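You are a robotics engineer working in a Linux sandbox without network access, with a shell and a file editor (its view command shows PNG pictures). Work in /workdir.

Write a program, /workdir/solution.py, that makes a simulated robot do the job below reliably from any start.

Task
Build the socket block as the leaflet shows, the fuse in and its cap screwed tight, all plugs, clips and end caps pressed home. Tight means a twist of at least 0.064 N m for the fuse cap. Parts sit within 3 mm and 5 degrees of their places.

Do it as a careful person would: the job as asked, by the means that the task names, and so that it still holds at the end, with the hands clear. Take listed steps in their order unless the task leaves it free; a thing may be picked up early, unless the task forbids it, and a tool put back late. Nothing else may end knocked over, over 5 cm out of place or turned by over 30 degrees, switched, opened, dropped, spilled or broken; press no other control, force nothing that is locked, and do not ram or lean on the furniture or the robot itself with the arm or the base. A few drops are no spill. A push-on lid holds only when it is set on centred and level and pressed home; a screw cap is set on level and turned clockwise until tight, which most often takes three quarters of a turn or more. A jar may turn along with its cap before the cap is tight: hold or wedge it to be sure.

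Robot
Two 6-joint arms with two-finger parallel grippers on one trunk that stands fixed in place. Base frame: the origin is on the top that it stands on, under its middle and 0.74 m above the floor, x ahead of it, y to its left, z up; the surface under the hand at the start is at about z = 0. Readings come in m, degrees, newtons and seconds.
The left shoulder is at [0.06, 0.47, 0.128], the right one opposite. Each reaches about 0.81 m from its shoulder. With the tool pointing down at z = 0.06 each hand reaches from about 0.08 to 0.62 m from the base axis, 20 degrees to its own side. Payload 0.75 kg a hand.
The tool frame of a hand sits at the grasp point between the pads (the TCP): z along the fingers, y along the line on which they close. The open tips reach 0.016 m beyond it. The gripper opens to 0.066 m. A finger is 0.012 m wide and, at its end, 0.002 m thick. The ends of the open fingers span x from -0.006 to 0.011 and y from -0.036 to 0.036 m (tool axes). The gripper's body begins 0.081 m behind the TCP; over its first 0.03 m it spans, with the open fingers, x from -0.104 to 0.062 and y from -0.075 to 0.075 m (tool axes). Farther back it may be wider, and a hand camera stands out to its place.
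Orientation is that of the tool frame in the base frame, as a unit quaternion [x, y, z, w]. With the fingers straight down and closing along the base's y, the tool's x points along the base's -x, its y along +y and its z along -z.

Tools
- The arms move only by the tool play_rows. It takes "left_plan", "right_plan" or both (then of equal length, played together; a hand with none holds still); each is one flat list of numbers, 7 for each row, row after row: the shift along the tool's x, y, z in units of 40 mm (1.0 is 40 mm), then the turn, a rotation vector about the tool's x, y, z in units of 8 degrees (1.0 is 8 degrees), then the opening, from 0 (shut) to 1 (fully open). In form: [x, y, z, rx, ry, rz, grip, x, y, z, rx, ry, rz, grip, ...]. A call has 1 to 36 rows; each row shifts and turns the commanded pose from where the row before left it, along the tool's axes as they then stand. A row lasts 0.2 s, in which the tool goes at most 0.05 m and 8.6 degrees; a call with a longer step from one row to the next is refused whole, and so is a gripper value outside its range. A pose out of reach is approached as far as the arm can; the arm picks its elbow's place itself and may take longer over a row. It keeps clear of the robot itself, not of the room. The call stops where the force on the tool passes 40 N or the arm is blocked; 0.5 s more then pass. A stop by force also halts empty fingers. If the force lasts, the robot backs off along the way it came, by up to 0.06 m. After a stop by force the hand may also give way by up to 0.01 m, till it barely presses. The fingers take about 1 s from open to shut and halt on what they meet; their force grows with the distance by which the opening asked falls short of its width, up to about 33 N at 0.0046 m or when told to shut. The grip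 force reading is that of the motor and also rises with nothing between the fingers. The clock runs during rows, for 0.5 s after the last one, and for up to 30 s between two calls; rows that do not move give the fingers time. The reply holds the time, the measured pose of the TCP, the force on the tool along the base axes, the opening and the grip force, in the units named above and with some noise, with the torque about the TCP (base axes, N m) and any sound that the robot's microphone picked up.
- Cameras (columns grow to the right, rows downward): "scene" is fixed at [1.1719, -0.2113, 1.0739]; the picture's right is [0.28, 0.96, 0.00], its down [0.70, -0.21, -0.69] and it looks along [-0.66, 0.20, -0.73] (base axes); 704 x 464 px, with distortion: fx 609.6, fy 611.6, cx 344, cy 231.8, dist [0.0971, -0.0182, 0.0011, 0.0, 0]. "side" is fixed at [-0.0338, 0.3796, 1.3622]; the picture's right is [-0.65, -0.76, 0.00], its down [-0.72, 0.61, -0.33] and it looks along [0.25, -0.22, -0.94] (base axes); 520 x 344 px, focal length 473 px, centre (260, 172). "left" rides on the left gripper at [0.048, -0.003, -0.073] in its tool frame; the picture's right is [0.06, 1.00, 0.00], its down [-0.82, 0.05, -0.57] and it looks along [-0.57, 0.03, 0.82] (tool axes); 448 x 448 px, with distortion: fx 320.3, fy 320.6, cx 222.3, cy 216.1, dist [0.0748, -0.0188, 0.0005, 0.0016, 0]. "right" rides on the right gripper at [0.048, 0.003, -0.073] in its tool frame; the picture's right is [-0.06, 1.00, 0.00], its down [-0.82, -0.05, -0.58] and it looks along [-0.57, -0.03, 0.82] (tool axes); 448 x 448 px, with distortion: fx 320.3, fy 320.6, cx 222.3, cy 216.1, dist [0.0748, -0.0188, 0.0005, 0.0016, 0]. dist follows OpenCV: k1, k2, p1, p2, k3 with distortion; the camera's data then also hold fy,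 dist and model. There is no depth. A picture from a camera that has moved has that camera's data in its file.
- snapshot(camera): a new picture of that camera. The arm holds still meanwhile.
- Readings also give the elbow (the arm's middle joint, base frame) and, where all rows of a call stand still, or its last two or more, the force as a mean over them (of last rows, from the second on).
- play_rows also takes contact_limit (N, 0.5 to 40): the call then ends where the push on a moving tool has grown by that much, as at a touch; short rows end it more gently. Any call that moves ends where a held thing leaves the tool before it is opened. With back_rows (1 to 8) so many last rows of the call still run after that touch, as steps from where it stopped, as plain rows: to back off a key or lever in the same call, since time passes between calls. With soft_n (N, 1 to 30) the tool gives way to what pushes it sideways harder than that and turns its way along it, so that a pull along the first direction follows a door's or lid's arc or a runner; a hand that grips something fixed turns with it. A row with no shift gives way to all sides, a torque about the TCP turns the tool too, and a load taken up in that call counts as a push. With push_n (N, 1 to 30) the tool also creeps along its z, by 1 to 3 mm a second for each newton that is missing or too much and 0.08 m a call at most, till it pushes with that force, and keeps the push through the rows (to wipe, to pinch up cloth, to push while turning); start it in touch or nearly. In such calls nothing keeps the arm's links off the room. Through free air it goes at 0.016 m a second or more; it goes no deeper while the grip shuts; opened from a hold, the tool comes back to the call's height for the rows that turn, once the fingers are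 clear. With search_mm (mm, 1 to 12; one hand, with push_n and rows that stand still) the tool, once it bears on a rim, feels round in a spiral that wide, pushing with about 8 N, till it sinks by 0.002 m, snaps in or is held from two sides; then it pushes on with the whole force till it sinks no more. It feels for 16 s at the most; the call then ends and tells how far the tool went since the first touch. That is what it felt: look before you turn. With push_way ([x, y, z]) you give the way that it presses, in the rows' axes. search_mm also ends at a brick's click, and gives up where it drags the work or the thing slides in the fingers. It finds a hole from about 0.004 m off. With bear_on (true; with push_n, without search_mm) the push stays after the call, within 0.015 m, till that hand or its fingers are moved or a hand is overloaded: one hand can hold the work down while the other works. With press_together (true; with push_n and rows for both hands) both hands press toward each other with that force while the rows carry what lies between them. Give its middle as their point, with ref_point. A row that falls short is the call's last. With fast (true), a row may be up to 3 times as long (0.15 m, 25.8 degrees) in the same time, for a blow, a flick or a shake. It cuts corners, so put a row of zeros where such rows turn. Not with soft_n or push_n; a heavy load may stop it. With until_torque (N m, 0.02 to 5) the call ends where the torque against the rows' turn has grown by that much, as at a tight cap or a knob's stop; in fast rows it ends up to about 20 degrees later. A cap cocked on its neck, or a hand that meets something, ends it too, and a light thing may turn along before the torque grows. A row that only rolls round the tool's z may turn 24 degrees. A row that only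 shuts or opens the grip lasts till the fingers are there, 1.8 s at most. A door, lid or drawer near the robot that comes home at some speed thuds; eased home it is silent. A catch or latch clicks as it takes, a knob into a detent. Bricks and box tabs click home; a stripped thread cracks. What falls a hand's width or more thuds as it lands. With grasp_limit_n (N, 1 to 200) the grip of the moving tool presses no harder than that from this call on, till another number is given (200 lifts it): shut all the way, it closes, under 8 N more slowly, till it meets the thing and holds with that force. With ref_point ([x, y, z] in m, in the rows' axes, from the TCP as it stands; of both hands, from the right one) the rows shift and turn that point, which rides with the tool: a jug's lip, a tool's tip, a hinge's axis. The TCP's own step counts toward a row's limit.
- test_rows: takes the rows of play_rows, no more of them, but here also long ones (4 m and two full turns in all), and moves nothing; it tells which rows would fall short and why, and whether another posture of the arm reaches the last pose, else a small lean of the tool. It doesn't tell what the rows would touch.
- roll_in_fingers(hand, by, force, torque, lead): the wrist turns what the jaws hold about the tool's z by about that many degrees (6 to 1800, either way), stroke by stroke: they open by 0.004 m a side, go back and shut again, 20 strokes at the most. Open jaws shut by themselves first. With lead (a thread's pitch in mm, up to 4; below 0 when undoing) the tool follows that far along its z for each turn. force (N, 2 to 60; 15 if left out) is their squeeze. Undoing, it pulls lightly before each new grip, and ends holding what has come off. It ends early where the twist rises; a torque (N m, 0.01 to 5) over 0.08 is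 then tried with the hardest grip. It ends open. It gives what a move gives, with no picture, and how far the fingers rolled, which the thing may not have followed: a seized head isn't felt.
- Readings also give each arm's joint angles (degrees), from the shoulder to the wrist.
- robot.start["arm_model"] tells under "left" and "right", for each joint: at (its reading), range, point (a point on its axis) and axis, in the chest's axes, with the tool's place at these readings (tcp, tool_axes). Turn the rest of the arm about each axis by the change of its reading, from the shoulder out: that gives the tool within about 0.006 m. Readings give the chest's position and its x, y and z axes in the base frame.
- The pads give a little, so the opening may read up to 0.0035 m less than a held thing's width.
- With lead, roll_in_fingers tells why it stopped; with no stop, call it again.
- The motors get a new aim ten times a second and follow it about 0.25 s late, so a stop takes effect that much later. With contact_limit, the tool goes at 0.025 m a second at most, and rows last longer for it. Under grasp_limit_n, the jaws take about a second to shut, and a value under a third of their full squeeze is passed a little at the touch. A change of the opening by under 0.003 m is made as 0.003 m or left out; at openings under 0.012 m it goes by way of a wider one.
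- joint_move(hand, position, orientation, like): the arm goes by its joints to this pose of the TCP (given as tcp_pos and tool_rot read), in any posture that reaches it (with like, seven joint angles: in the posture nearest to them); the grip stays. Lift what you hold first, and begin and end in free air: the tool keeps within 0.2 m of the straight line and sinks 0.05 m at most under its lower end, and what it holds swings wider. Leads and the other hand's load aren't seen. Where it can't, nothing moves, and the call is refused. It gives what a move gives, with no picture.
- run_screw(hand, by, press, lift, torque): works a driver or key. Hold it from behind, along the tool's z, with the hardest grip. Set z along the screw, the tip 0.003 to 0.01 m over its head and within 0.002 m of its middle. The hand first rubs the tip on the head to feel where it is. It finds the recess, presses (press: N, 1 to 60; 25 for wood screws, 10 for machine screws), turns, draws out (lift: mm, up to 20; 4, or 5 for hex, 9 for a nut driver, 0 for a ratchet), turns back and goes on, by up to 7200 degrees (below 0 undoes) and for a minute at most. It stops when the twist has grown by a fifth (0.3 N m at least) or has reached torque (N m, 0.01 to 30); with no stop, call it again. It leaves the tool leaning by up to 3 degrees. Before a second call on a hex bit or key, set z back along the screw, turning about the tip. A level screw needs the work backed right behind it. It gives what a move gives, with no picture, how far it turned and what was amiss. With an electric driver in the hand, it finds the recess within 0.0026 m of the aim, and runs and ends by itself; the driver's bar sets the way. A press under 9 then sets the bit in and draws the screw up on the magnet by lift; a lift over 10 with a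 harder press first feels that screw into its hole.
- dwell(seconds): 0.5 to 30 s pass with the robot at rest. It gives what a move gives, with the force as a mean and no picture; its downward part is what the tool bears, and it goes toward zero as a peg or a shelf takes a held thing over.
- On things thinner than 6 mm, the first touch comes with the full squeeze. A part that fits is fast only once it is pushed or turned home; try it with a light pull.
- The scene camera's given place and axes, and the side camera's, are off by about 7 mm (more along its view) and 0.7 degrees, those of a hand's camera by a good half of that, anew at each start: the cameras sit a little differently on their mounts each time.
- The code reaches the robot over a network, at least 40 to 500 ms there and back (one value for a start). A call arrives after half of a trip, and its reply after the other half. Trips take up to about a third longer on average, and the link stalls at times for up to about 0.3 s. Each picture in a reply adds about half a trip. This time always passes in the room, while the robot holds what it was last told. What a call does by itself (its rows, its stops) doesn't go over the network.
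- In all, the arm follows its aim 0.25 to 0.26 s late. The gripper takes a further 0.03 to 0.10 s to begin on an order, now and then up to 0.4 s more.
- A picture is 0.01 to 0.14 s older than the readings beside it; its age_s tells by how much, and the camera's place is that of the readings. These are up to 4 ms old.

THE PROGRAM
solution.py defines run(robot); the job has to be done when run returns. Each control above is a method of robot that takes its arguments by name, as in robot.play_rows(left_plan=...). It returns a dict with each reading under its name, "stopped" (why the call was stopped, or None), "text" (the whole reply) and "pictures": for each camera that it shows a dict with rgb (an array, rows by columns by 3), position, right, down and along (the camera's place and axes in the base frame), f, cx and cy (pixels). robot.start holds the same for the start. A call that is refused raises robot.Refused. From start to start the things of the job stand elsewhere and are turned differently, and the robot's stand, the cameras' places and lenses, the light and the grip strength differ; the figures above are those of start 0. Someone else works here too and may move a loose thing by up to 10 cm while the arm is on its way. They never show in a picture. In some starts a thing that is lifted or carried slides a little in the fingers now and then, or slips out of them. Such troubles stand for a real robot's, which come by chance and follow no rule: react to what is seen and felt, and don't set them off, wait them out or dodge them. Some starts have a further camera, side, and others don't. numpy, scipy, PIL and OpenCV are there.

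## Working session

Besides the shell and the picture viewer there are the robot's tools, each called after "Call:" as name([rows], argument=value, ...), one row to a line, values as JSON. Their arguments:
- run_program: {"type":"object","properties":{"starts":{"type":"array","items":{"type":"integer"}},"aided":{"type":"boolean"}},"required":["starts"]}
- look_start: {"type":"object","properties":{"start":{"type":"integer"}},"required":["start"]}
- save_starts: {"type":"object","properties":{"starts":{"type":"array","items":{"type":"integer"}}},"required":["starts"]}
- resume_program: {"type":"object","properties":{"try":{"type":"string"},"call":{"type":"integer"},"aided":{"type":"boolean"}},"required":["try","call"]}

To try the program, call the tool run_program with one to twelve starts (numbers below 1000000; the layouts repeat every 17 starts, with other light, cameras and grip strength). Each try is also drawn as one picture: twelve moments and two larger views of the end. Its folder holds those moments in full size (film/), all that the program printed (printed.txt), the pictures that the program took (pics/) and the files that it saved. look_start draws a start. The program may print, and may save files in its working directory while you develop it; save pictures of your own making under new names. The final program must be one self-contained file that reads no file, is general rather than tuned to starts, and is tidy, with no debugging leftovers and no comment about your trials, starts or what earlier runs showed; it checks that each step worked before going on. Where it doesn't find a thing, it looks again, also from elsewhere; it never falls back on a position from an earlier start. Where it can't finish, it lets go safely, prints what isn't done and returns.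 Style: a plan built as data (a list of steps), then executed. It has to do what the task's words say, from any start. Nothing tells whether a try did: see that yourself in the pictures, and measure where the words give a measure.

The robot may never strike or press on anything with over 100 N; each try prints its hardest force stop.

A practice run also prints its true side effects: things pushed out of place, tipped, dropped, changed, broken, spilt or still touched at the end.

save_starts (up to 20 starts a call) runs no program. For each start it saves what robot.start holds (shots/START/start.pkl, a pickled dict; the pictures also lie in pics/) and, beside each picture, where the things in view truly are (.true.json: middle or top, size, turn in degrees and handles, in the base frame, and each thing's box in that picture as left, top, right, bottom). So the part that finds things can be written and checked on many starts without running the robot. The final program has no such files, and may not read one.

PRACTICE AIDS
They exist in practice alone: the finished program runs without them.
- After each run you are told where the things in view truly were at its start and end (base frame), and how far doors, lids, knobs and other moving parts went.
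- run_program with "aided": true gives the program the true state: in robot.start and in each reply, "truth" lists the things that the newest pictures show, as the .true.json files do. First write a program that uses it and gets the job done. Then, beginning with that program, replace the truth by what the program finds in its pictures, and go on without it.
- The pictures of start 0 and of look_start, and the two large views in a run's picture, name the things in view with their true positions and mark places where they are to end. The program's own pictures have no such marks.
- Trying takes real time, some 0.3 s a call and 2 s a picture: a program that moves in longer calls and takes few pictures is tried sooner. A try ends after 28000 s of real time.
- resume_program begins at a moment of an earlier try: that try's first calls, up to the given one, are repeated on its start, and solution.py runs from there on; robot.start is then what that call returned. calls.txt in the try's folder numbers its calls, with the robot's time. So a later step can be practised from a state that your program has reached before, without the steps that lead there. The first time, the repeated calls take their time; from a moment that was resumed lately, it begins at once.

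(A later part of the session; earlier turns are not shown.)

```bash
cd /workdir; cat src/k_job.py | head -290
```

```text
# ---------------------------------------------------------------- the job

NEEDS = {"press": Needs(8, 58), "slide": Needs(25, 52), "drop": Needs(45, 30), "screw": Needs(4, 40)}


class Step(collections.namedtuple("Step", "action part carrier place aside clear", defaults=(None, None, 0.0, 12.0))):
    """One step: place is the part's final pose in its carrier's frame; it comes from clear above, and from aside along the rail."""

    @property
    def key(self):
        return self.part, self.place[1, 3]


def seat(x, y, z, yaw):
    return shift(x, y, z) @ turn(EZ, yaw)


MODULES = ("switch module", "white outlet", "grey outlet", "red outlet", "charger module", "data module")
PLAN = [
    Step("find", "kit"),
    Step("press", "end cap", "rail", seat(0, 160.3, 33.9, 90), 2.5, 14),
    *(Step("slide", name, "rail", seat(0, 125 - 50 * k, 38, -90)) for k, name in enumerate(MODULES)),
    Step("press", "end cap", "rail", seat(0, -160.3, 33.9, 90), -2.5, 14),
    Step("drop", "fuse", "switch module", FUSE_SEATED),
    Step("screw", "fuse cap", "switch module", seat(10.2, 0, 30, 0)),
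    Step("press", "clip", "rail", seat(47, 75, 27.9, 90)),
    Step("press", "clip", "rail", seat(47, -75, 27.9, 90)),
    Step("press", "outlet tester", "white outlet", seat(0, 0, 41, 90)),
    Step("press", "plug timer", "grey outlet", seat(0, 0, 37.1, 90)),
    Step("press", "phone charger", "red outlet", seat(0, 0, 38.8, 90)),
    Step("press", "purple stick", "charger module", seat(-12, 0, 40, 90)),
    Step("press", "pink stick", "charger module", seat(12, 0, 36.8, 90)),
    Step("press", "teal stick", "data module", seat(-12, 0, 38.6, 90)),
    Step("press", "white stick", "data module", seat(12, 0, 42.7, 90)),
]
# The parts, in the order in which they are easiest to tell from one another.
KIT = ("red outlet", "charger module", "data module", "outlet tester", "switch module", "white outlet", "grey outlet", "plug timer", "end cap",
       "end cap", "phone charger", "teal stick", "pink stick", "purple stick", "white stick", "clip", "clip", "fuse cap", "fuse")
TRACK, MOUTH = seat(0, 0, 38, -90), -175.1
ON_TRACK, IN_SEAT = spread(1.0, 2.0, 0.3, 0.3, 0.3, 1.2), spread(1.5, 1.5, 2.5, 2, 2, 2)
MISSES = np.stack(np.meshgrid(np.arange(-4, 4.1, 0.2), np.arange(-4, 4.1, 0.2), indexing="ij"), -1)
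CAP_GRASP = pose(DOWN, (0, 0, 14.2)) @ shift(x=-1.5)
# The twist in N m that the wrist must read for the cap to count as tight, the joint's own friction included.
TIGHT = 0.135
WIGGLE = np.array([(0, 0, 0, 1.5 * np.cos(a), 0.6 * np.sin(a), 1.5 * np.sin(a)) for a in np.arange(8) * np.pi / 2] + [np.zeros(6)])


def alike(kind, T):
    """The poses that are the same as T to this kind of part."""
    return [T @ turn(EZ, spin) @ pose(S) for S in kind.same for spin in (range(0, 360, 30) if kind.is_round else (0,))]


def nearest(kind, T, other):
    """The pose that is the same as T to this kind of part, and turned most like another."""
    T = min(alike(kind, T), key=lambda A: norm(gap(A, other)[3:]))
    return T @ turn(EZ, heading((inv(T) @ other)[:3, 0])) if kind.is_round else T


class Job(Hands):
    """The steps of the leaflet. Each action looks how far its step has got, and does what is left."""

    def __init__(self, robot):
        super().__init__(robot)
        self.parts = [Part(name) for name in KIT]
        self.named("fuse").T = FUSE_STORED
        self.chosen, self.pops, self.unheard = {}, 0, 0

    def named(self, name):
        return next((part for part in self.parts if part.name == name), None)

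    def home(self, step):
        return (self.rail if step.carrier == "rail" else self.named(step.carrier).T) @ step.place

    def choose(self, step):
        """The part for a step: of the loose ones of its kind, the one that is easiest to bring."""
        if step.key not in self.chosen:
            parts = [part for part in self.parts if part.name == step.part and part not in self.chosen.values()]
            goals = alike(parts[0].kind, self.home(step))
            costs = [1e3 if part.T is None or len(parts) == 1 else Planner(self, part, goals, NEEDS[step.action]).plan()[0] for part in parts]
            part = self.chosen[step.key] = parts[int(np.argmin(costs))]
            part.carrier, part.place = self.named(step.carrier), step.place
        return self.chosen[step.key]

    def error(self, step):
        """How far a step's part is from its home: across, in height, and in turn; and the whole step to it."""
        part = self.choose(step)
        error = gap(part.T, nearest(part.kind, self.home(step), part.T))
        return norm(error[:2]), error[2], norm(error[3:]), error

    def is_in(self, step, P):
        """Whether the tip of the step's part is in its slot with the part at this pose."""
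        kind = KINDS[step.part]
        tip, home = (0, 0, -kind.half[2] - kind.tip * (not kind.is_round)), nearest(kind, self.home(step), P)
        error = apply(P, tip) - apply(home, tip)
        return norm(error[:2]) < 5.5 - 2 * kind.is_round and -4 < error[2] < 0.72 * kind.tip and norm(gap(P, home)[3:]) < 25

    def recall(self, step):
        """The step's part; one that was lost is searched for, and may turn out to be in its place."""
        part = self.choose(step)
        if part.T is None and self.holder(part) is None:
            self.observe(part)
            _, height, turned, error = self.error(step)
            if part.kind.stands:
                part.placed = abs(error[0]) < 3.5 and abs(height) < 3 and turned < 8 and MOUTH < part.T[1, 3] < 135
            else:
                part.placed = self.is_in(step, part.T)
        return part

    def refit(self, part, views):
        """Fits a part that sits in the block to pictures; returns whether they show it."""
        if part.kind.stands:
            y = (part.place if part.fast else inv(self.rail) @ part.T)[1, 3]
            cov, starts = ON_TRACK, [self.rail @ shift(y=y + dy) @ TRACK for dy in ((0, -1.5, 1.5) if part.fast else (0, -3.5, 3.5, -7, 7))]
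        else:
            cov, starts = IN_SEAT, [shift(0, y, z) @ part.T for y, z in ((0, 0), (0, 4), (0, -4), (3, 0), (-3, 0))]
        evidences, blockers = self.evidence(part, views)
        found = max((Sighting(part.kind, T, evidences, blockers, (6, 4, 3, 2), cov).node for T in starts),
                    key=lambda node: node.support - node.expected * (0.4 + 0.008 * norm(gap(node.T, starts[0])[:3])))
        log("measure", part.name, gap(found.T, part.T), f"edges {found.share:.2f}/{found.expected:.0f}", "at", (inv(self.rail) @ found.T)[:3, 3], f"{heading(found.T[:3, 0]):.1f}", "rail", gap(self.rail, np.eye(4))[[0, 1, 5]])
        shots("measure", views, [(part.kind.shape, found.T)])
        if found.share < 0.62 or part.fast and norm(gap(found.T, starts[0])[:2]) > 4:
            return False
        change = found.T @ inv(part.T)
        for other in self.resting():
            if other is part or other.placed and other.carrier is part:
                other.T = change @ other.T
        return True

    def measure(self, part):
        """Looks at a part that sits in the block, from more sides if need be; returns whether it is there."""
        for views in self.circle(part.T[:3, 3], 190, (-50, 50, 0, 110)):
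            if len(views) > 1 and self.refit(part, views):
                return True
        return False

    def check(self, step):
        """Measures how far a placed part is from its home; raises if it is neither seen there nor known to be fast."""
        part = self.choose(step)
        if not self.measure(part) and not part.fast:
            part.lose(part.T)
            raise Trouble(f"the {part.name} is not in its place")
        log("RESULT", part.name, part.fast, self.error(step)[3])
        return self.error(step)

    def find(self, _):
        """Surveys the table until the whole kit is found; what stays hidden is sought again when its turn comes."""
        for _ in range(3):
            missing = [part for part in self.parts if part.T is None]
            if missing:
                self.find_all(missing, self.survey())
            log("missing", [part.name for part in self.parts if part.T is None])

    def aim(self, step):
        """Brings a part over its home and measures it there with both cameras; returns the arm and the part's goal."""
        part = self.choose(step)
        if part.carrier and self.holder(part) is None:
            self.measure(part.carrier)
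        for _ in range(3):
            arm, goal = self.fetch(part, alike(part.kind, self.home(step)), NEEDS[step.action])
            self.carry(arm, shift(z=part.kind.tip + step.clear) @ goal)
            views = self.watch(arm)
            self.inspect(arm, views, exact=True)
            if part.carrier:
                self.refit(part.carrier, views)
            goal = nearest(part.kind, self.home(step), arm.load)
            if norm(gap(goal, arm.load)[3:]) < 25 and not np.isnan(arm.solve(goal @ part.grasp)).any():
                return arm, goal
        raise Trouble(f"the {part.name} does not come to lie right in a hand")

    def enter(self, arm, T, forces, aside=0.0):
        """Feels for the opening over the tool's pose T, and raises if there is none; the part comes down from aside."""
        chance, part, snaps = np.exp(-0.5 * (MISSES ** 2).sum(-1) / 0.8 ** 2), arm.held, arm.snaps
        depth = part.kind.tip
        arm.follow(arm.line(shift(0, aside, gap(arm.tool, T)[2]) @ T, 10))
        arm.follow(arm.line(shift(0, aside, depth + 3) @ T, 10))
        for _ in range(10):
            best = np.unravel_index(cv2.GaussianBlur(chance, (0, 0), 3).argmax(), chance.shape)
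            rim = shift(*MISSES[best], depth) @ T
            if not arm.settle(shift(z=1.8) @ rim, 0.4, 6, (1, 1, 3)):
                break
            log("  hover", MISSES[best], gap(arm.tool, shift(z=depth) @ T))
            for k, force in enumerate(forces):
                arm.follow([arm.solve(shift(z=min(gap(arm.tool, rim)[2], 0.5) - 1.5) @ rim)], force=-force * EZ)
                error = gap(arm.tool, shift(z=depth) @ T)
                log("  feel", force, error, arm.reply[arm.hand + "_ft_force"])
                if error[2] < -max(2.8, 0.3 * depth * (not part.kind.is_round)) or arm.snaps > snaps:
                    return
                if k >= 3 and error[2] > -1.5:
                    break
            chance *= 1 - 0.85 * np.exp(-0.5 * ((MISSES - error[:2]) ** 2).sum(-1) / 0.6 ** 2)
            arm.follow(arm.line(shift(z=2.5 - error[2]) @ arm.tool), force=np.zeros(3))
            self.check_grasp(arm)
        part.leads *= 0.3
        raise Trouble(f"the {part.name} finds no way into its place")

    def push(self, arm, T, snaps):
        """Presses straight down to the tool's pose T, harder wherever it sticks, until more than these snaps are heard."""
        T, force, relief = pose(T, (*arm.tool[:2, 3], T[2, 3])), 10.0, np.zeros(3)
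        for _ in range(18):
            before = gap(arm.tool, T)
            drift = before[:3] * (1, 1, 0)
            if arm.snaps > snaps or force > 34 or before[2] < -3 or norm(drift) > 3.2:
                break
            q = arm.solve(shift(z=before[2]) @ T)
            back = -3 * unit(drift) * max(norm(drift) - 0.5, 0)
            if arm.bear_down(q + WIGGLE if force > 23 else [q], back + relief - force * EZ):
                break
            felt = self.calibration.base[:3, :3] @ arm.reply[arm.hand + "_ft_force"]
            log("  push", round(force), gap(arm.tool, T), felt, relief[:2], f"bend {q[2]:.0f}")
            relief += 0.6 * felt * (1, 1, 0) * (norm(felt) > 29) * np.clip(1 - 6 / norm(felt[:2]), 0, 1)
            force += 3.3 * (before[2] - gap(arm.tool, T)[2] < 2)
        arm.relax()
        return arm.snaps > snaps

    def tamp(self, step):
        """Presses a part that stands in its place home with the shut fingertips; returns whether it snapped."""
        part = self.choose(step)
        top = part.T[:3, 3] + part.kind.shape.hi[:, 2].max() * EZ
        tools = np.array([pose(rot(EZ, yaw) @ DOWN, top) @ shift(-PAD_MIDDLE, 0, -TIP) for yaw in range(0, 360, 15)])
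        ends = shift(z=-max(self.error(step)[1], 0)) @ tools
        room = room_of(ends, np.zeros(len(ends)), 0.0, self.obstacles(but=[part]))
        q = np.array([arm.solve(shift(z=20) @ tools) for arm in self.arms])
        cost = posture_cost(q) + strain(q, NEEDS["press"]) + np.where(room > 0.5, 0.5 * np.maximum(6 - room, 0), np.inf)
        if not np.isfinite(cost.min()):
            raise Trouble(f"no hand can press the {part.name} home")
        a, k = np.unravel_index(cost.argmin(), cost.shape)
        arm, snaps = self.arms[a], self.arms[a].snaps
        self.park(arm.partner)
        arm.grip(0)
        self.travel(arm, q[a, k], 2)
        self.glance(arm)
        arm.follow(arm.line(shift(z=3) @ tools[k]))
        arm.settle(shift(z=2) @ tools[k], 0.5, 5, (1, 1, 3))
        arm.follow(arm.line(shift(z=-0.5) @ tools[k]), force=-3 * EZ)
        log("tamp", part.name, arm.hand, gap(arm.tool, tools[k]))
        snapped = self.push(arm, ends[k], snaps)
        part.T = shift(z=min(gap(arm.tool, tools[k])[2], 0)) @ part.T
        self.withdraw(arm)
        return snapped

    def leave(self, step, arm):
        """Lets go of a part in its slot, where a pull would lift the light rail; raises if the pictures show it outside."""
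        part = arm.held
        if not part.fast:
            self.inspect(arm, [self.glance(a) for a in (arm, arm.partner) if not a.parked], exact=True)
            log("seen", gap(arm.load, nearest(part.kind, self.home(step), arm.load)))
            if not self.is_in(step, arm.load):
                raise Trouble(f"the {part.name} does not go in")
        part.placed, part.retries = True, 0
        self.release(arm)

    def press(self, step):
        part = self.recall(step)
        if not part.placed:
            arm, goal = self.aim(step)
            snaps = arm.snaps
            self.enter(arm, goal @ part.grasp, (0, 2, 4, 7, 10, 13), step.aside)
            part.fast = self.push(arm, goal @ part.grasp, snaps)
            log("pressed", part.name, part.fast, gap(arm.load, goal))
            self.leave(step, arm)
        while part.placed:
            across, height, _, _ = self.check(step)
            if part.carrier and across > 2 and self.measure(part.carrier):
                height = self.check(step)[1]
            if part.fast and height < 2.2 + min(part.retries, 2):
                return
            if part.retries >= 4 or not (part.fast or self.is_in(step, part.T)):
                part.placed = part.fast
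                break
            part.retries += 1
            part.fast |= self.tamp(step) or self.error(step)[1] < 1.2
        raise Trouble(f"the {part.name} does not go home")

    def drop(self, step):
        part = self.recall(step)
        if not part.placed:
            arm, goal = self.aim(step)
            T = goal @ part.grasp
            self.enter(arm, T, (0, 1, 2, 3, 3, 3))
            for height, force in itertools.product((12, 0), (1, 2, 3, None)):
                error = gap(arm.tool, shift(z=height) @ T)
                log("  sink", force, error)
                if norm(error[:2]) > 2.5 or force is None and error[2] > 2.5:
                    raise Trouble(f"the {part.name} does not go in")
                if force and error[2] > 2:
                    arm.follow(arm.line(shift(z=height) @ T, 4), force=-force * EZ)
            part.placed = True
            self.release(arm)
```

```bash
cd /workdir; cat src/k_job.py | tail -n +291
```

```text
            part.T = goal
        self.measure(part.carrier)
        across, height, _, _ = self.check(step)
        if across > 3 or abs(height) > 3:
            part.lose(part.T)
            raise Trouble(f"the {part.name} is not down in its holder")
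        part.fast = True

    def orbit(self, arm, home, degrees, force=None):
        """Turns the tool clockwise round the cap's axis; returns the twist that the wrist is left with, in N m."""
        part = arm.held
        P = shift(z=max(arm.load[2, 3] - home[2, 3] - 0.5 * (force is not None), -0.5)) @ nearest(part.kind, home, arm.load)
        tools = [P @ turn(EZ, -a) @ part.grasp for a in np.linspace(0, degrees, int(abs(degrees) / 7) + 2)[1:]]
        if arm.follow(self.calibration.solve(arm, np.array(tools)), 2, force):
            raise Trouble(f"the {arm.hand} hand met something")
        return -arm.reading[:3, 2] @ arm.reply[arm.hand + "_moment"]

    def stroke(self, arm, home, way):
        """Turns the cap as far as the wrist rolls, clockwise if way is 1, and grips it anew; returns whether it was tight."""
        part, taut = arm.held, [False]
        while way * arm.q[5] < 135 + 25 * taut[-1]:
            degrees = way * (6 if taut[-1] else 20)
            twist = self.orbit(arm, home, degrees, -2 * EZ)
            log("  twist", round(twist, 2), gap(arm.load, home)[:3])
            part.turned += degrees
            taut.append(way > 0 and twist > TIGHT)
            if sum(taut[-4:]) >= 3:
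                return True
        arm.relax()
        P = shift(z=np.clip(arm.load[2, 3] - home[2, 3], 0, 3)) @ nearest(part.kind, home, arm.tool @ inv(CAP_GRASP))
        arm.grip(arm.width + 9)
        part.grasp = CAP_GRASP
        arm.follow(arm.line(P @ CAP_GRASP))
        self.orbit(arm, home, -150 * way - arm.q[5])
        P = pose(nearest(part.kind, home, arm.load), P[:3, 3])
        arm.settle(P @ CAP_GRASP, 0.6)
        arm.grip(0)
        part.grasp = pinched(part.kind, inv(P) @ arm.tool)
        return False

    def set_on(self, step):
        """Sets the cap level on its neck; returns the arm that holds it."""
        arm, goal = self.aim(step)
        T = goal @ arm.held.grasp
        arm.follow(arm.line(shift(z=9) @ T, 5))
        arm.settle(shift(z=7) @ T, 0.4, 8, (1, 1, 3))
        for force in (0, 2, 4):
            arm.follow(arm.line(T, 3), force=-force * EZ)
        log("set on", gap(arm.load, goal))
        if gap(arm.load, goal)[2] > 6:
            arm.held.leads *= 0.3
            raise Trouble(f"the {arm.held.name} does not go on its neck")
        arm.held.placed, arm.held.turned = True, 0
        return arm

    def screw(self, step):
        part = self.recall(step)
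        if part.placed:
            self.check(step)
        arm = self.retake(part, part.T, NEEDS["screw"]) if part.placed else self.set_on(step)
        try:
            tight = any(self.stroke(arm, self.home(step), 1) for _ in range(8))
        except Slip:
            part.T, part.placed = shift(z=1) @ self.home(step), True
            raise
        if not tight or part.turned < 270:
            for _ in range(2 if tight else 5):
                self.stroke(arm, self.home(step), -1)
            part.placed = False
            raise Trouble(f"the {part.name} does not take its thread")
        arm.relax()
        self.release(arm)
        part.T, part.fast, part.retries = self.home(step), True, part.retries + 1
        self.measure(part.carrier)
        across, height, _, _ = self.check(step)
        if max(across - 0.8, height) > 1.2 + part.retries:
            raise Trouble(f"the {part.name} is not down on its neck")

    def retake(self, part, goal, needs, later=None):
        """Takes a part that sits in the block in a grasp that serves up to the goal; returns the arm."""
        cost, arm, grasp = Holds(self, part, grasps_of(part.kind), [goal], needs, later).direct()
        log("direct", cost, arm.hand)
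        if not np.isfinite(cost):
            raise Trouble(f"no hand can take hold of the {part.name}")
        self.take(arm, part, grasp)
        return arm

    def along(self, arm):
        """Where the module in the hand is, across the rail and along it."""
        return (inv(self.rail) @ arm.load)[:2, 3]

    def on_rail(self, arm, x, y, z=-0.5):
        return self.rail @ shift(x, y, z) @ TRACK @ arm.held.grasp

    def advance(self, arm, x, y, force):
        """Slides the module in the hand over the floor of the rail; returns by how much it lags."""
        way = np.sign(y - self.along(arm)[1])
        stopped = arm.follow(arm.line(self.on_rail(arm, x, y), 7), 1, way * force * EY - 1.5 * EZ)
        log("  slide to", round(y, 1), round(x, 1), force, gap(arm.tool, self.on_rail(arm, x, y, 0)), arm.reply[arm.hand + "_ft_force"])
        if stopped or gap(arm.tool, self.on_rail(arm, x, y, 0))[2] > 4:
            raise Trouble(f"the {arm.held.name} is jammed")
        return way * (y - self.along(arm)[1])

    def regrasp(self, arm):
        """Lets the module lie down flat on the pad, and takes it anew."""
        part = arm.held
        arm.relax()
        arm.grip(arm.width + 6)
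        level = self.rail @ shift(*self.along(arm)) @ turn(EZ, heading((inv(self.rail) @ arm.load)[:3, 1])) @ TRACK
        found = Sighting(part.kind, level, *self.evidence(part, [self.glance(arm)]), (8, 5, 3, 2), spread(2, 2, 0.1, 0.1, 0.1, 2))
        arm.grip(0)
        before, part.grasp = part.grasp, pinched(part.kind, inv(found.T) @ arm.tool)
        log("regrasp", found, gap(inv(part.grasp), inv(before)), f"width {arm.width:.1f}", "rail", gap(self.rail, np.eye(4))[[0, 1, 5]], f"bend {arm.q[2]:.0f}")

    def thread(self, arm):
        """Feels for the way under the rail's lips, and raises if there is none."""
        offsets, part = MISSES[:, 0, 0], arm.held
        chance = np.exp(-0.5 * (offsets / 0.8) ** 2)
        for _ in range(10):
            x = offsets[np.convolve(chance, np.hanning(9), "same").argmax()]
            arm.follow(arm.line(self.on_rail(arm, x, MOUTH - 3.5, 2)))
            arm.settle(self.on_rail(arm, x, MOUTH - 3.5, 1.5), 0.35, 6, (1, 3, 3))
            for force in (0.5, 2, 3):
                if gap(arm.tool, self.on_rail(arm, x, MOUTH, 0))[2] > 0.3:
                    arm.follow(arm.line(self.on_rail(arm, x, MOUTH - 3, -1)), force=-force * EZ)
            tried = self.along(arm)[0]
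            log("  on pad", round(x, 1), gap(arm.tool, self.on_rail(arm, 0, MOUTH, 0)))
            if self.advance(arm, x, MOUTH + 6, 0.5) < 4.5 and self.advance(arm, x, MOUTH + 11, 1) < 5:
                return
            chance *= 1 - 0.85 * np.exp(-0.5 * ((offsets - tried) / 0.45) ** 2)
            self.advance(arm, self.along(arm)[0], MOUTH - 4, 0.5)
        part.placed = self.along(arm)[1] > MOUTH
        self.release(arm)
        raise Trouble(f"the {part.name} does not go under the rail's lips")

    def shove(self, arm, end):
        """Slides the module in the hand along the rail, as far towards the end as the arm goes with ease, and lets it go."""
        stops = np.linspace(self.along(arm)[1], end, 60)
        tools = np.array([self.on_rail(arm, 0, y) for y in stops])
        bends = np.nan_to_num(arm.solve(np.array([tools, tools @ shift(z=-30)]))[..., 2]).min(0)
        end = end if bends.min() > min(28, bends[0] - 2) else stops[np.cumsum(bends < min(34, bends[0] - 1)) == 0][-1]
        force = 1.0
        while force < 4.3 and self.along(arm)[1] < end - 0.8:
            here = self.along(arm)[1]
            lag = self.advance(arm, 0, min(end, here + 25), force)
            force += 0.7 * (lag > 3.5 or end - here < 4.5)
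        arm.relax()
        self.release(arm)

    def slide(self, step):
        part, end = self.recall(step), step.place[1, 3] + 1
        for _ in range(6):
            if part.placed:
                lag = 1 - self.check(step)[3][1]
                if lag < 1.7:
                    part.fast = True
                    return
                arm = self.retake(part, shift(y=min(lag, 60)) @ part.T, NEEDS["slide"], self.home(step))
            else:
                arm, entry = self.fetch(part, [self.rail @ shift(y=MOUTH - 9) @ TRACK], NEEDS["slide"], self.home(step))
                self.lower(arm, entry)
                part.placed = True
                self.regrasp(arm)
            if self.along(arm)[1] < MOUTH + 1:
                self.thread(arm)
            self.shove(arm, end)
        raise Trouble(f"the {part.name} does not slide home")

    def recover(self):
        """Lifts the hands clear after a step went wrong; what is in its place is let go first."""
        for arm in sorted(self.arms, key=lambda a: -a.tool[2, 3]):
            if arm.held is not None and arm.held.placed:
                self.release(arm)
            elif not arm.parked and arm.tool[2, 3] < 130:
                arm.follow(arm.line(shift(z=30) @ arm.tool, 6), force=np.zeros(3))

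    def perform(self, step):
        """Tries a step until it is done; returns what stands in its way if it cannot be."""
        failures, trouble = 0, None
        for _ in range(20):
            try:
                if trouble:
                    self.recover()
                for arm in self.arms:
                    if arm.held is not None and failures in (3, 5):
                        self.set_aside(arm)
                getattr(self, step.action)(step)
                return None
            except Exception as caught:
                log("TROUBLE", repr(caught), "" if isinstance(caught, Trouble) else __import__("traceback").format_exc())
                trouble = caught
                failures += not isinstance(caught, Slip)
            if failures == 8:
                break
        return trouble

    def mend(self, done):
        """Presses parts home again if one was heard to pop out and not to snap back, the likeliest first."""
        arm, pressed = self.arms[0], [step for step in done[::-1] if step.action == "press"]
        popped, self.pops = arm.sounds["pop"] > self.pops, arm.sounds["pop"]
        for step in sorted(pressed, key=lambda s: s.part != "end cap") if popped else ():
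            if arm.snaps + self.unheard < len(pressed):
                log("MEND", step.part, dict(arm.sounds))
                part = self.choose(step)
                part.fast, part.retries = False, 0
                trouble = self.perform(step)
                if trouble:
                    return trouble
        self.unheard = len(pressed) - arm.snaps
        return None

    def clear(self):
        """Leaves what the hands hold on the table, and takes them away from the block."""
            self.recover()
        for arm in self.arms:
            if arm.held is not None:
                    self.set_aside(arm)
        for arm in self.arms:
                self.park(arm)


def run(robot):
    job = Job(robot)
    for k, step in enumerate(PLAN):
        log("=== step", k - 1, step.part, "t", job.arms[0].reply["time"])
        trouble = job.perform(step) or job.mend(PLAN[:k + 1])
        log("saved", save(job, f"s{k - 1}"), dict(job.arms[0].sounds))
        if trouble:
            log("FAILED", step.part, trouble)
            job.clear()
            print(f"Stopped because {trouble}. Not done:", ", ".join(f"{left.action} {left.part}" for left in PLAN[k:]))
            return
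    job.clear()
    print("The socket block is built.")
```

```bash
cd /workdir; cat src/j_hands.py
```

```text
# ---------------------------------------------------------------- handling parts

SNUG = spread(0.8, 0.8, 0.5, 0.7, 0.7, 1.2)
HELD, SLID = spread(1.2, 0.6, 1.0, 0.4, 1.2, 0.4), spread(4, 0.6, 4, 0.5, 8, 0.5)
# Where a fit of a grasp starts: its spread, its penalty, and its shifts and its pitch in the tool's frame.
GRIP_GUESSES = [(HELD, 0, x, 0, 0) for x in (0, 2, -2)] + [(SLID, 4, *start) for start in (
    (0, 0, 0), (4, 0, 0), (-4, 0, 0), (0, 5, 0), (0, -4, 0), (0, 0, 12), (0, 0, -12))]
SWIVELS = [shift(PAD_MIDDLE, 0, 10) @ turn(EY, pitch) @ shift(-PAD_MIDDLE, 0, -10) for pitch in (-80, -60, -40, -25, 25, 40, 60, 80)]


class Hands(Cell):
    """Finds, takes, passes and leaves parts."""

    def watcher(self, point):
        return self.arms[int(point[1] < self.calibration.base[1, 3])]

    def circle(self, point, distance, asides):
        """Yields a growing list of pictures of a place, taken from these sides."""
        arm = self.watcher(point)
        self.park(arm.partner)
        bearing = heading(apply(self.calibration.base, arm.chain.shoulder) - point)
        views = []
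        for aside in asides:
            view = self.look(arm, point, distance, bearing + aside)
            if view is not None:
                views.append(self.develop(self.locate(view)))
                yield views

    def look_round(self, point, distance, asides):
        views = list(self.circle(point, distance, asides))
        return views[-1] if views else []

    def evidence(self, part, views):
        """What the pictures say of a part, and what may hide it."""
        known = self.bodies([part])
        return [Evidence(view, part.kind.colour, known) for view in views], [*known, (BOARD, np.eye(4)), (RAIL, self.rail)]

    def confirm(self, part):
        """Looks closely at where a loose part should be; returns whether it is there."""
        found = None
        for views in self.circle(part.T[:3, 3], 190, (-50, 50, 150, -130)):
            if len(views) > 1:
                evidences, blockers = self.evidence(part, views)
                found = identify(part.kind, part.T, evidences, blockers, np.minimum(part.leads, 1.3 * SURE))
                if found.quality < 1.9:
                    other = search(part.kind, views, self.bodies([part]))
                    found = other if other and other.quality > found.quality + 0.1 else found
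                log("confirm", part.name, gap(found.T, part.T), found)
                if found.quality < 1.2 or found.quality > 1.9 and is_sure(found.leads):
                    break
        shots("confirm", views, [(part.kind.shape, found.T)])
        if found is None or found.quality < 1.45:
            return False
        part.T, part.leads = found.T, found.leads
        return True

    def observe(self, part):
        """Brings the pose of a loose part up to date, and searches for it if it is gone."""
        if part.T is not None:
            if self.confirm(part):
                return
            part.lose(part.T)
        if part.last is not None:
            views = self.look_round(part.last * (1, 1, 0), 330, (-70, 70, 180))
            found = search(part.kind, views, self.bodies())
            log("wide look", part.name, found)
            part.T = found.T if found and found.quality > 1.3 else None
            if part.T is not None and self.confirm(part):
                return
        self.find_loose()
        if part.T is None or not self.confirm(part):
            raise Trouble(f"the {part.name} is nowhere to be seen")

    def find_loose(self):
        """Surveys the table for all that is not in its place yet; a fuse that nobody has touched is left in its holder."""
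        loose = [part for part in self.parts if not part.placed and part.T is not FUSE_STORED]
        for part in loose:
            part.T, part.leads = None, 0 * part.leads
        self.find_all(loose, self.survey())

    def carry(self, arm, T):
        """Takes the part in the hand to a pose through free air."""
        self.travel(arm, arm.solve(T @ arm.held.grasp))

    def fit_in_hand(self, part, P, tool, views, guesses=GRIP_GUESSES):
        """The merit and the node of the best pose near P for a part between the fingers of the tool."""
        pad, into_world = (tool @ PAD)[:3, 3], np.kron(np.eye(2), tool[:3, :3])
        blockers, rated = self.bodies([part]), []
        for cov, penalty, x, z, pitch in guesses:
            start = tool @ moved(inv(tool) @ P, np.array([x, 0, z, 0, pitch, 0]))
            node = Node(start, carried(into_world @ cov @ into_world.T, pad, P[:3, 3]), P)
            fit([(view, Node(view.pose), part.kind.shape, node) for view in views], (10, 7, 4, 2) if penalty else (6, 4, 3, 2), blockers)
            error = gap(node.T, P)
            merit = node.support - 0.4 * node.expected - 0.5 * error @ node.info @ error - penalty
            if part.kind.mark is not None:
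                merit += 60 * sum(mark_contrast(part.kind, node.T, view, blockers) for view in views)
            rated.append((merit, node))
        return max(rated, key=lambda pair: pair[0])

    def inspect(self, arm, views, exact=False):
        """Fits the grasp to pictures, the first from the hand's own camera, trying each way round that is still in doubt.

        Unless it is to be exact, a grasp is only changed where the part has clearly slid.
        """
        part, kind = arm.held, arm.held.kind
        tool = views[0].pose @ inv(arm.mount)
        P, width = tool @ inv(part.grasp), width_of(kind, part.grasp)
        fits = []
        for R, lead in zip(kind.lookalikes, part.leads):
            if abs(width_of(kind, R.T @ part.grasp[:3, :3]) - width) > 1.5:
                fits.append((-np.inf, None))
            else:
                fits.append(self.fit_in_hand(part, P @ pose(R), tool, views) if lead < SURE else fits[0])
        best, part.leads = weigh(kind, np.array([merit for merit, _ in fits]) - part.leads)
        fits = [fits[best]]
        if fits[0][1].share < 0.58:
            fits += [self.fit_in_hand(part, tool @ S @ inv(tool) @ fits[0][1].T, tool, views, GRIP_GUESSES[3:8]) for S in SWIVELS]
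        node = max(fits, key=lambda pair: pair[0])[1]
        change = gap(node.T, P)
        if exact or max(norm(change[:3]), norm(change[3:])) > 3:
            part.grasp = inv(node.T) @ (arm.tool if exact else tool)
        log("inspect", len(views), part.name, gap(inv(tool) @ node.T, inv(tool) @ P), f"share {node.share:.2f} of {node.expected:.0f}", f"lead {np.min(part.leads[1:], initial=99):.0f}", f"width {arm.width:.1f}", *[getattr(v, "node", "") for v in views])
        shots("inspect", views, [(kind.shape, node.T)])

    def check_grasp(self, arm):
        """Raises if the hand's camera shows that the part has slid in the fingers."""
        part, grasp, view = arm.held, arm.held.grasp, arm.snap()
        view.pose = arm.tool @ arm.mount
        self.inspect(arm, [view])
        if part.grasp is not grasp:
            raise Slip(f"the {part.name} has slid in the {arm.hand} hand")

    def watch(self, arm):
        """Pictures of the part in this hand from its own camera and, where it finds a place, from the other."""
        other, shape, P = arm.partner, arm.held.kind.shape, arm.load
        own = unit(P[:3, 3] - (arm.tool @ arm.mount)[:3, 3])
        blockers, rated = [(shape, P), (Hand(arm.width), arm.tool), *self.bodies([arm.held])], []
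        for distance in (190, 260, 330):
            for q in self.sights(other, P[:3, 3] - 10 * EZ, distance, (10, 22, 34, 46, 58))[0]:
                eye = (other.place(q) @ other.mount)[:3, 3]
                points, weight, _ = shape.facing(apply(inv(P), eye))
                shown = weight @ ~hidden(apply(P, points), eye, blockers) / weight.sum()
                rated.append((0.5 * posture_cost(q) + 3 * (own @ unit(P[:3, 3] - eye)) ** 2 - 4 * shown + distance / 100, q))
        side = self.look_from(other, [q for _, q in sorted(rated, key=lambda pair: pair[0])])
        sides = [] if side is None else [self.develop(self.locate(side))]
        return [self.glance(arm), *sides]

    def glance(self, arm):
        return self.develop(self.locate(arm.snap()))

    def sweep_for(self, arm, part, T, width):
        """How far beyond the part's sides the fingers had best open at this pose of the tool."""
        solids = self.obstacles(arm, [part])
        for sweep in (7.0, 5.5, 4.0, 3.2):
            if room_of(T[None], np.array([width]), sweep, solids, False)[0] > 0.45 * sweep:
                return min(sweep, (OPEN - width) / 2)
        return NARROW

    def close_on(self, arm, part, P, grasp, sweep):
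        """Slips the open fingers over a part at pose P and shuts them; returns the grasp."""
        T, width = P @ grasp, width_of(part.kind, grasp)
        body = apply(inv(grasp), part.kind.skin)
        mouth = T @ shift(z=min(body[np.abs(body[:, 0] - PAD_MIDDLE) < 12, 2].min() - TIP - 3, -6))
        arm.follow(arm.line(mouth, 20))
        if arm.settle(mouth, min(0.3 * sweep, 1.0), slack=1 + 2 * np.abs(T[:3, 2])):
            arm.follow(arm.line(T, 8))
            arm.settle(T, 1.0, 3)
        error = gap(T, arm.tool)
        log("at grasp", part.name, error, "sweep", sweep, f"width {arm.width:.1f}")
        if norm(error[:3]) < 3.5:
            arm.grip(0)
            log("closed", f"{arm.width:.1f} of {width:.1f}", gap(T, arm.tool))
            if -3.5 < arm.width - width < min(0.1 * width, 2.5):
                return pinched(part.kind, inv(P) @ arm.tool)
            if part.T is not None and arm.width < 0.75 * width:
                part.lose(P)
            arm.grip(width + 2 * sweep)
        part.failures.append(grasp)
        self.withdraw(arm)
        raise Trouble(f"the {arm.hand} hand did not get the {part.name}")

    def withdraw(self, arm, distance=45):
        arm.follow(arm.line(arm.tool @ shift(z=-distance), 12))

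    def take(self, arm, part, grasp):
        """Shuts the fingers on a resting part."""
        self.park(arm.partner)
        T, width = part.T @ grasp, gape(part.kind, grasp)
        sweep = self.sweep_for(arm, part, T, width)
        arm.opening = max(width + 2 * sweep, 12.5)
        self.travel(arm, next(q for q in (arm.solve(T @ shift(z=-back)) for back in (55, 45, 35, 0)) if not np.isnan(q).any()), 2)
        view = self.glance(arm)
        found = Sighting(part.kind, part.T, *self.evidence(part, [view]), cov=SNUG)
        log("before grasp", part.name, gap(found.T, part.T), found, view.node)
        shots("before", [view], [(part.kind.shape, found.T)])
        if found.quality < 1.0 and found.node.expected > 12:
            raise Trouble(f"the {part.name} is no longer where it was")
        part.grasp = self.close_on(arm, part, found.T, grasp, sweep)
        part.last, part.T, arm.held = part.T[:3, 3], None, part

    def pick(self, arm, part, grasp):
        self.take(arm, part, grasp)
        for rise in (max(25, 75 - apply(arm.load, part.kind.skin)[:, 2].min()), part.kind.tip + 22):
            if not np.isnan(arm.solve(shift(z=rise) @ arm.tool)).any():
                break
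        arm.follow(arm.line(shift(z=rise) @ arm.tool, 10), 1)
        self.inspect(arm, [self.glance(arm)])

    def release(self, arm):
        """Opens the fingers and draws them off the part."""
        part = arm.held
        part.T = arm.load
        arm.grip(arm.width + 1 + 2 * self.sweep_for(arm, part, arm.tool, width_of(part.kind, part.grasp)))
        arm.held = None
        self.withdraw(arm)

    def lower(self, arm, T, height=12):
        """Sets the part in the hand down at a pose."""
        self.carry(arm, shift(z=height + 18) @ T)
        self.inspect(arm, [self.glance(arm)])
        T = T @ arm.held.grasp
        arm.follow(arm.line(shift(z=2.5) @ T, 12))
        arm.settle(shift(z=2.5) @ T, 0.6, slack=(1, 1, 2.5))
        for force in (0, 2, 4):
            if force == 0 or gap(arm.tool, T)[2] > 0.5:
                arm.follow(arm.line(shift(z=-0.5) @ T), force=-force * EZ)
        log("lowered", arm.held.name, gap(arm.tool, T))

    def put(self, arm, T):
        part = arm.held
        self.park(arm.partner)
        self.lower(arm, T)
        self.release(arm)
        flat = resting(part.kind, part.T)
        part.T = part.T if flat is None else flat

    def meet(self, holder, place, T):
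        """Brings the held part to a place in the air, and the other tool to the pose T in the part's frame."""
        other = holder.partner
        self.park(other)
        self.carry(holder, place)
        self.inspect(holder, [self.glance(holder)])
        self.travel(other, other.solve(holder.load @ T), 2)
        return self.glance(other)

    def hand_over(self, giver, grasp, place):
        taker, part = giver.partner, giver.held
        width = width_of(part.kind, grasp)
        taker.opening = min(width + 2 * (NARROW + 2), OPEN)
        view = self.meet(giver, place, grasp @ shift(z=-60))
        expected = giver.load
        tries = [Node(shift(*offset) @ expected, spread(2, 2, 2, 1.2, 1.2, 1.2), expected) for offset in (np.zeros(3), *3 * view.pose[:3, :2].T, *-3 * view.pose[:3, :2].T)]
        for node in tries:
            fit([(view, Node(view.pose), part.kind.shape, node)], (6, 4, 3, 2))
        seen = max(tries, key=lambda n: n.support - 0.4 * n.expected - norm(gap(n.T, expected)[:3]))
        log("hand over", part.name, gap(seen.T, expected), f"share {seen.share:.2f} of {seen.expected:.0f}", view.node, [round(float(n.share), 2) for n in tries])
        shots("pass", [view], [(part.kind.shape, seen.T)])
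        correction = inv(expected) @ seen.T if seen.share > 0.45 else np.eye(4)
        self.close_on(taker, part, expected @ correction, grasp, NARROW + 2)
        grasp = pinched(part.kind, inv(giver.load @ correction) @ taker.tool)
        giver.grip(giver.width + 1 + 2 * (NARROW + 1))
        part.grasp, giver.held, taker.held = grasp, None, part
        self.withdraw(giver, 55)
        self.park(giver)
        self.inspect(taker, [self.glance(taker)])

    def holder(self, part):
        return next((arm for arm in self.arms if arm.held is part), None)

    def set_aside(self, arm):
        """Puts the part in the hand down as it hangs, on a free place of the table."""
        part, solids = arm.held, self.obstacles()
        self.park(arm.partner)
        height = arm.load[2, 3] - apply(arm.load, part.kind.skin)[:, 2].min()
        places = np.array([pose(rot(EZ, yaw) @ arm.load[:3, :3], (x, y, height + level + 1)) for x, level in ((-160, 0), (-78, BOARD_TOP))
                           for y in range(-300, 301, 50) for yaw in range(0, 360, 30)])
        q = arm.solve(places @ part.grasp)
        cost = posture_cost(q) + posture_cost(arm.solve(shift(z=30) @ places @ part.grasp)) + np.abs(places[:, 1, 3]) / 150
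        cost += 0.2 * np.maximum(40 - clearance(places[:, :3, 3] + 30 * EZ, solids, 40), 0)
        for k in np.argsort(cost)[:60]:
            if np.isfinite(cost[k]) and self.room(arm, q[k], solids) > 0.5:
                self.lower(arm, places[k])
                self.release(arm)
                part.lose(part.T)
                return
        raise Trouble(f"no place to put the {part.name} down")

    def dislodge(self, part):
        """Gets a part out of a spot in which no hand can take it squarely."""
        cost, arm, grasp = Holds(self, part, slanting_grasps_of(part.kind), [part.T], CASUAL).direct()
        log("dislodge", part.name, cost, arm.hand)
        if not np.isfinite(cost):
            raise Trouble(f"no hand can take hold of the {part.name}")
        self.pick(arm, part, grasp)

    def fetch(self, part, goals, needs, later=None):
        """Gets the part into a hand in which it can go to one of the goals; returns that arm and that goal."""
        for _ in range(9):
            if self.holder(part) is None:
                self.observe(part)
            cost, moves = Planner(self, part, goals, needs, later).plan()
            log("plan", part.name, f"{cost:.1f}", [(what, arm.hand, round(angle_between((T @ G)[:3, 2], -EZ))) for what, arm, G, T in moves])
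            if not moves and self.holder(part):
                self.set_aside(self.holder(part))
                continue
            if not moves:
                self.dislodge(part)
                continue
            what, arm, grasp, T = moves[0]
            if what == "fit":
                self.park(arm.partner)
                return arm, T
            if what == "pick":
                self.pick(arm, part, grasp)
            elif what == "put":
                self.put(arm, T)
            else:
                self.hand_over(arm, grasp, T)
        raise Trouble(f"the {part.name} does not come to lie right in a hand")
```

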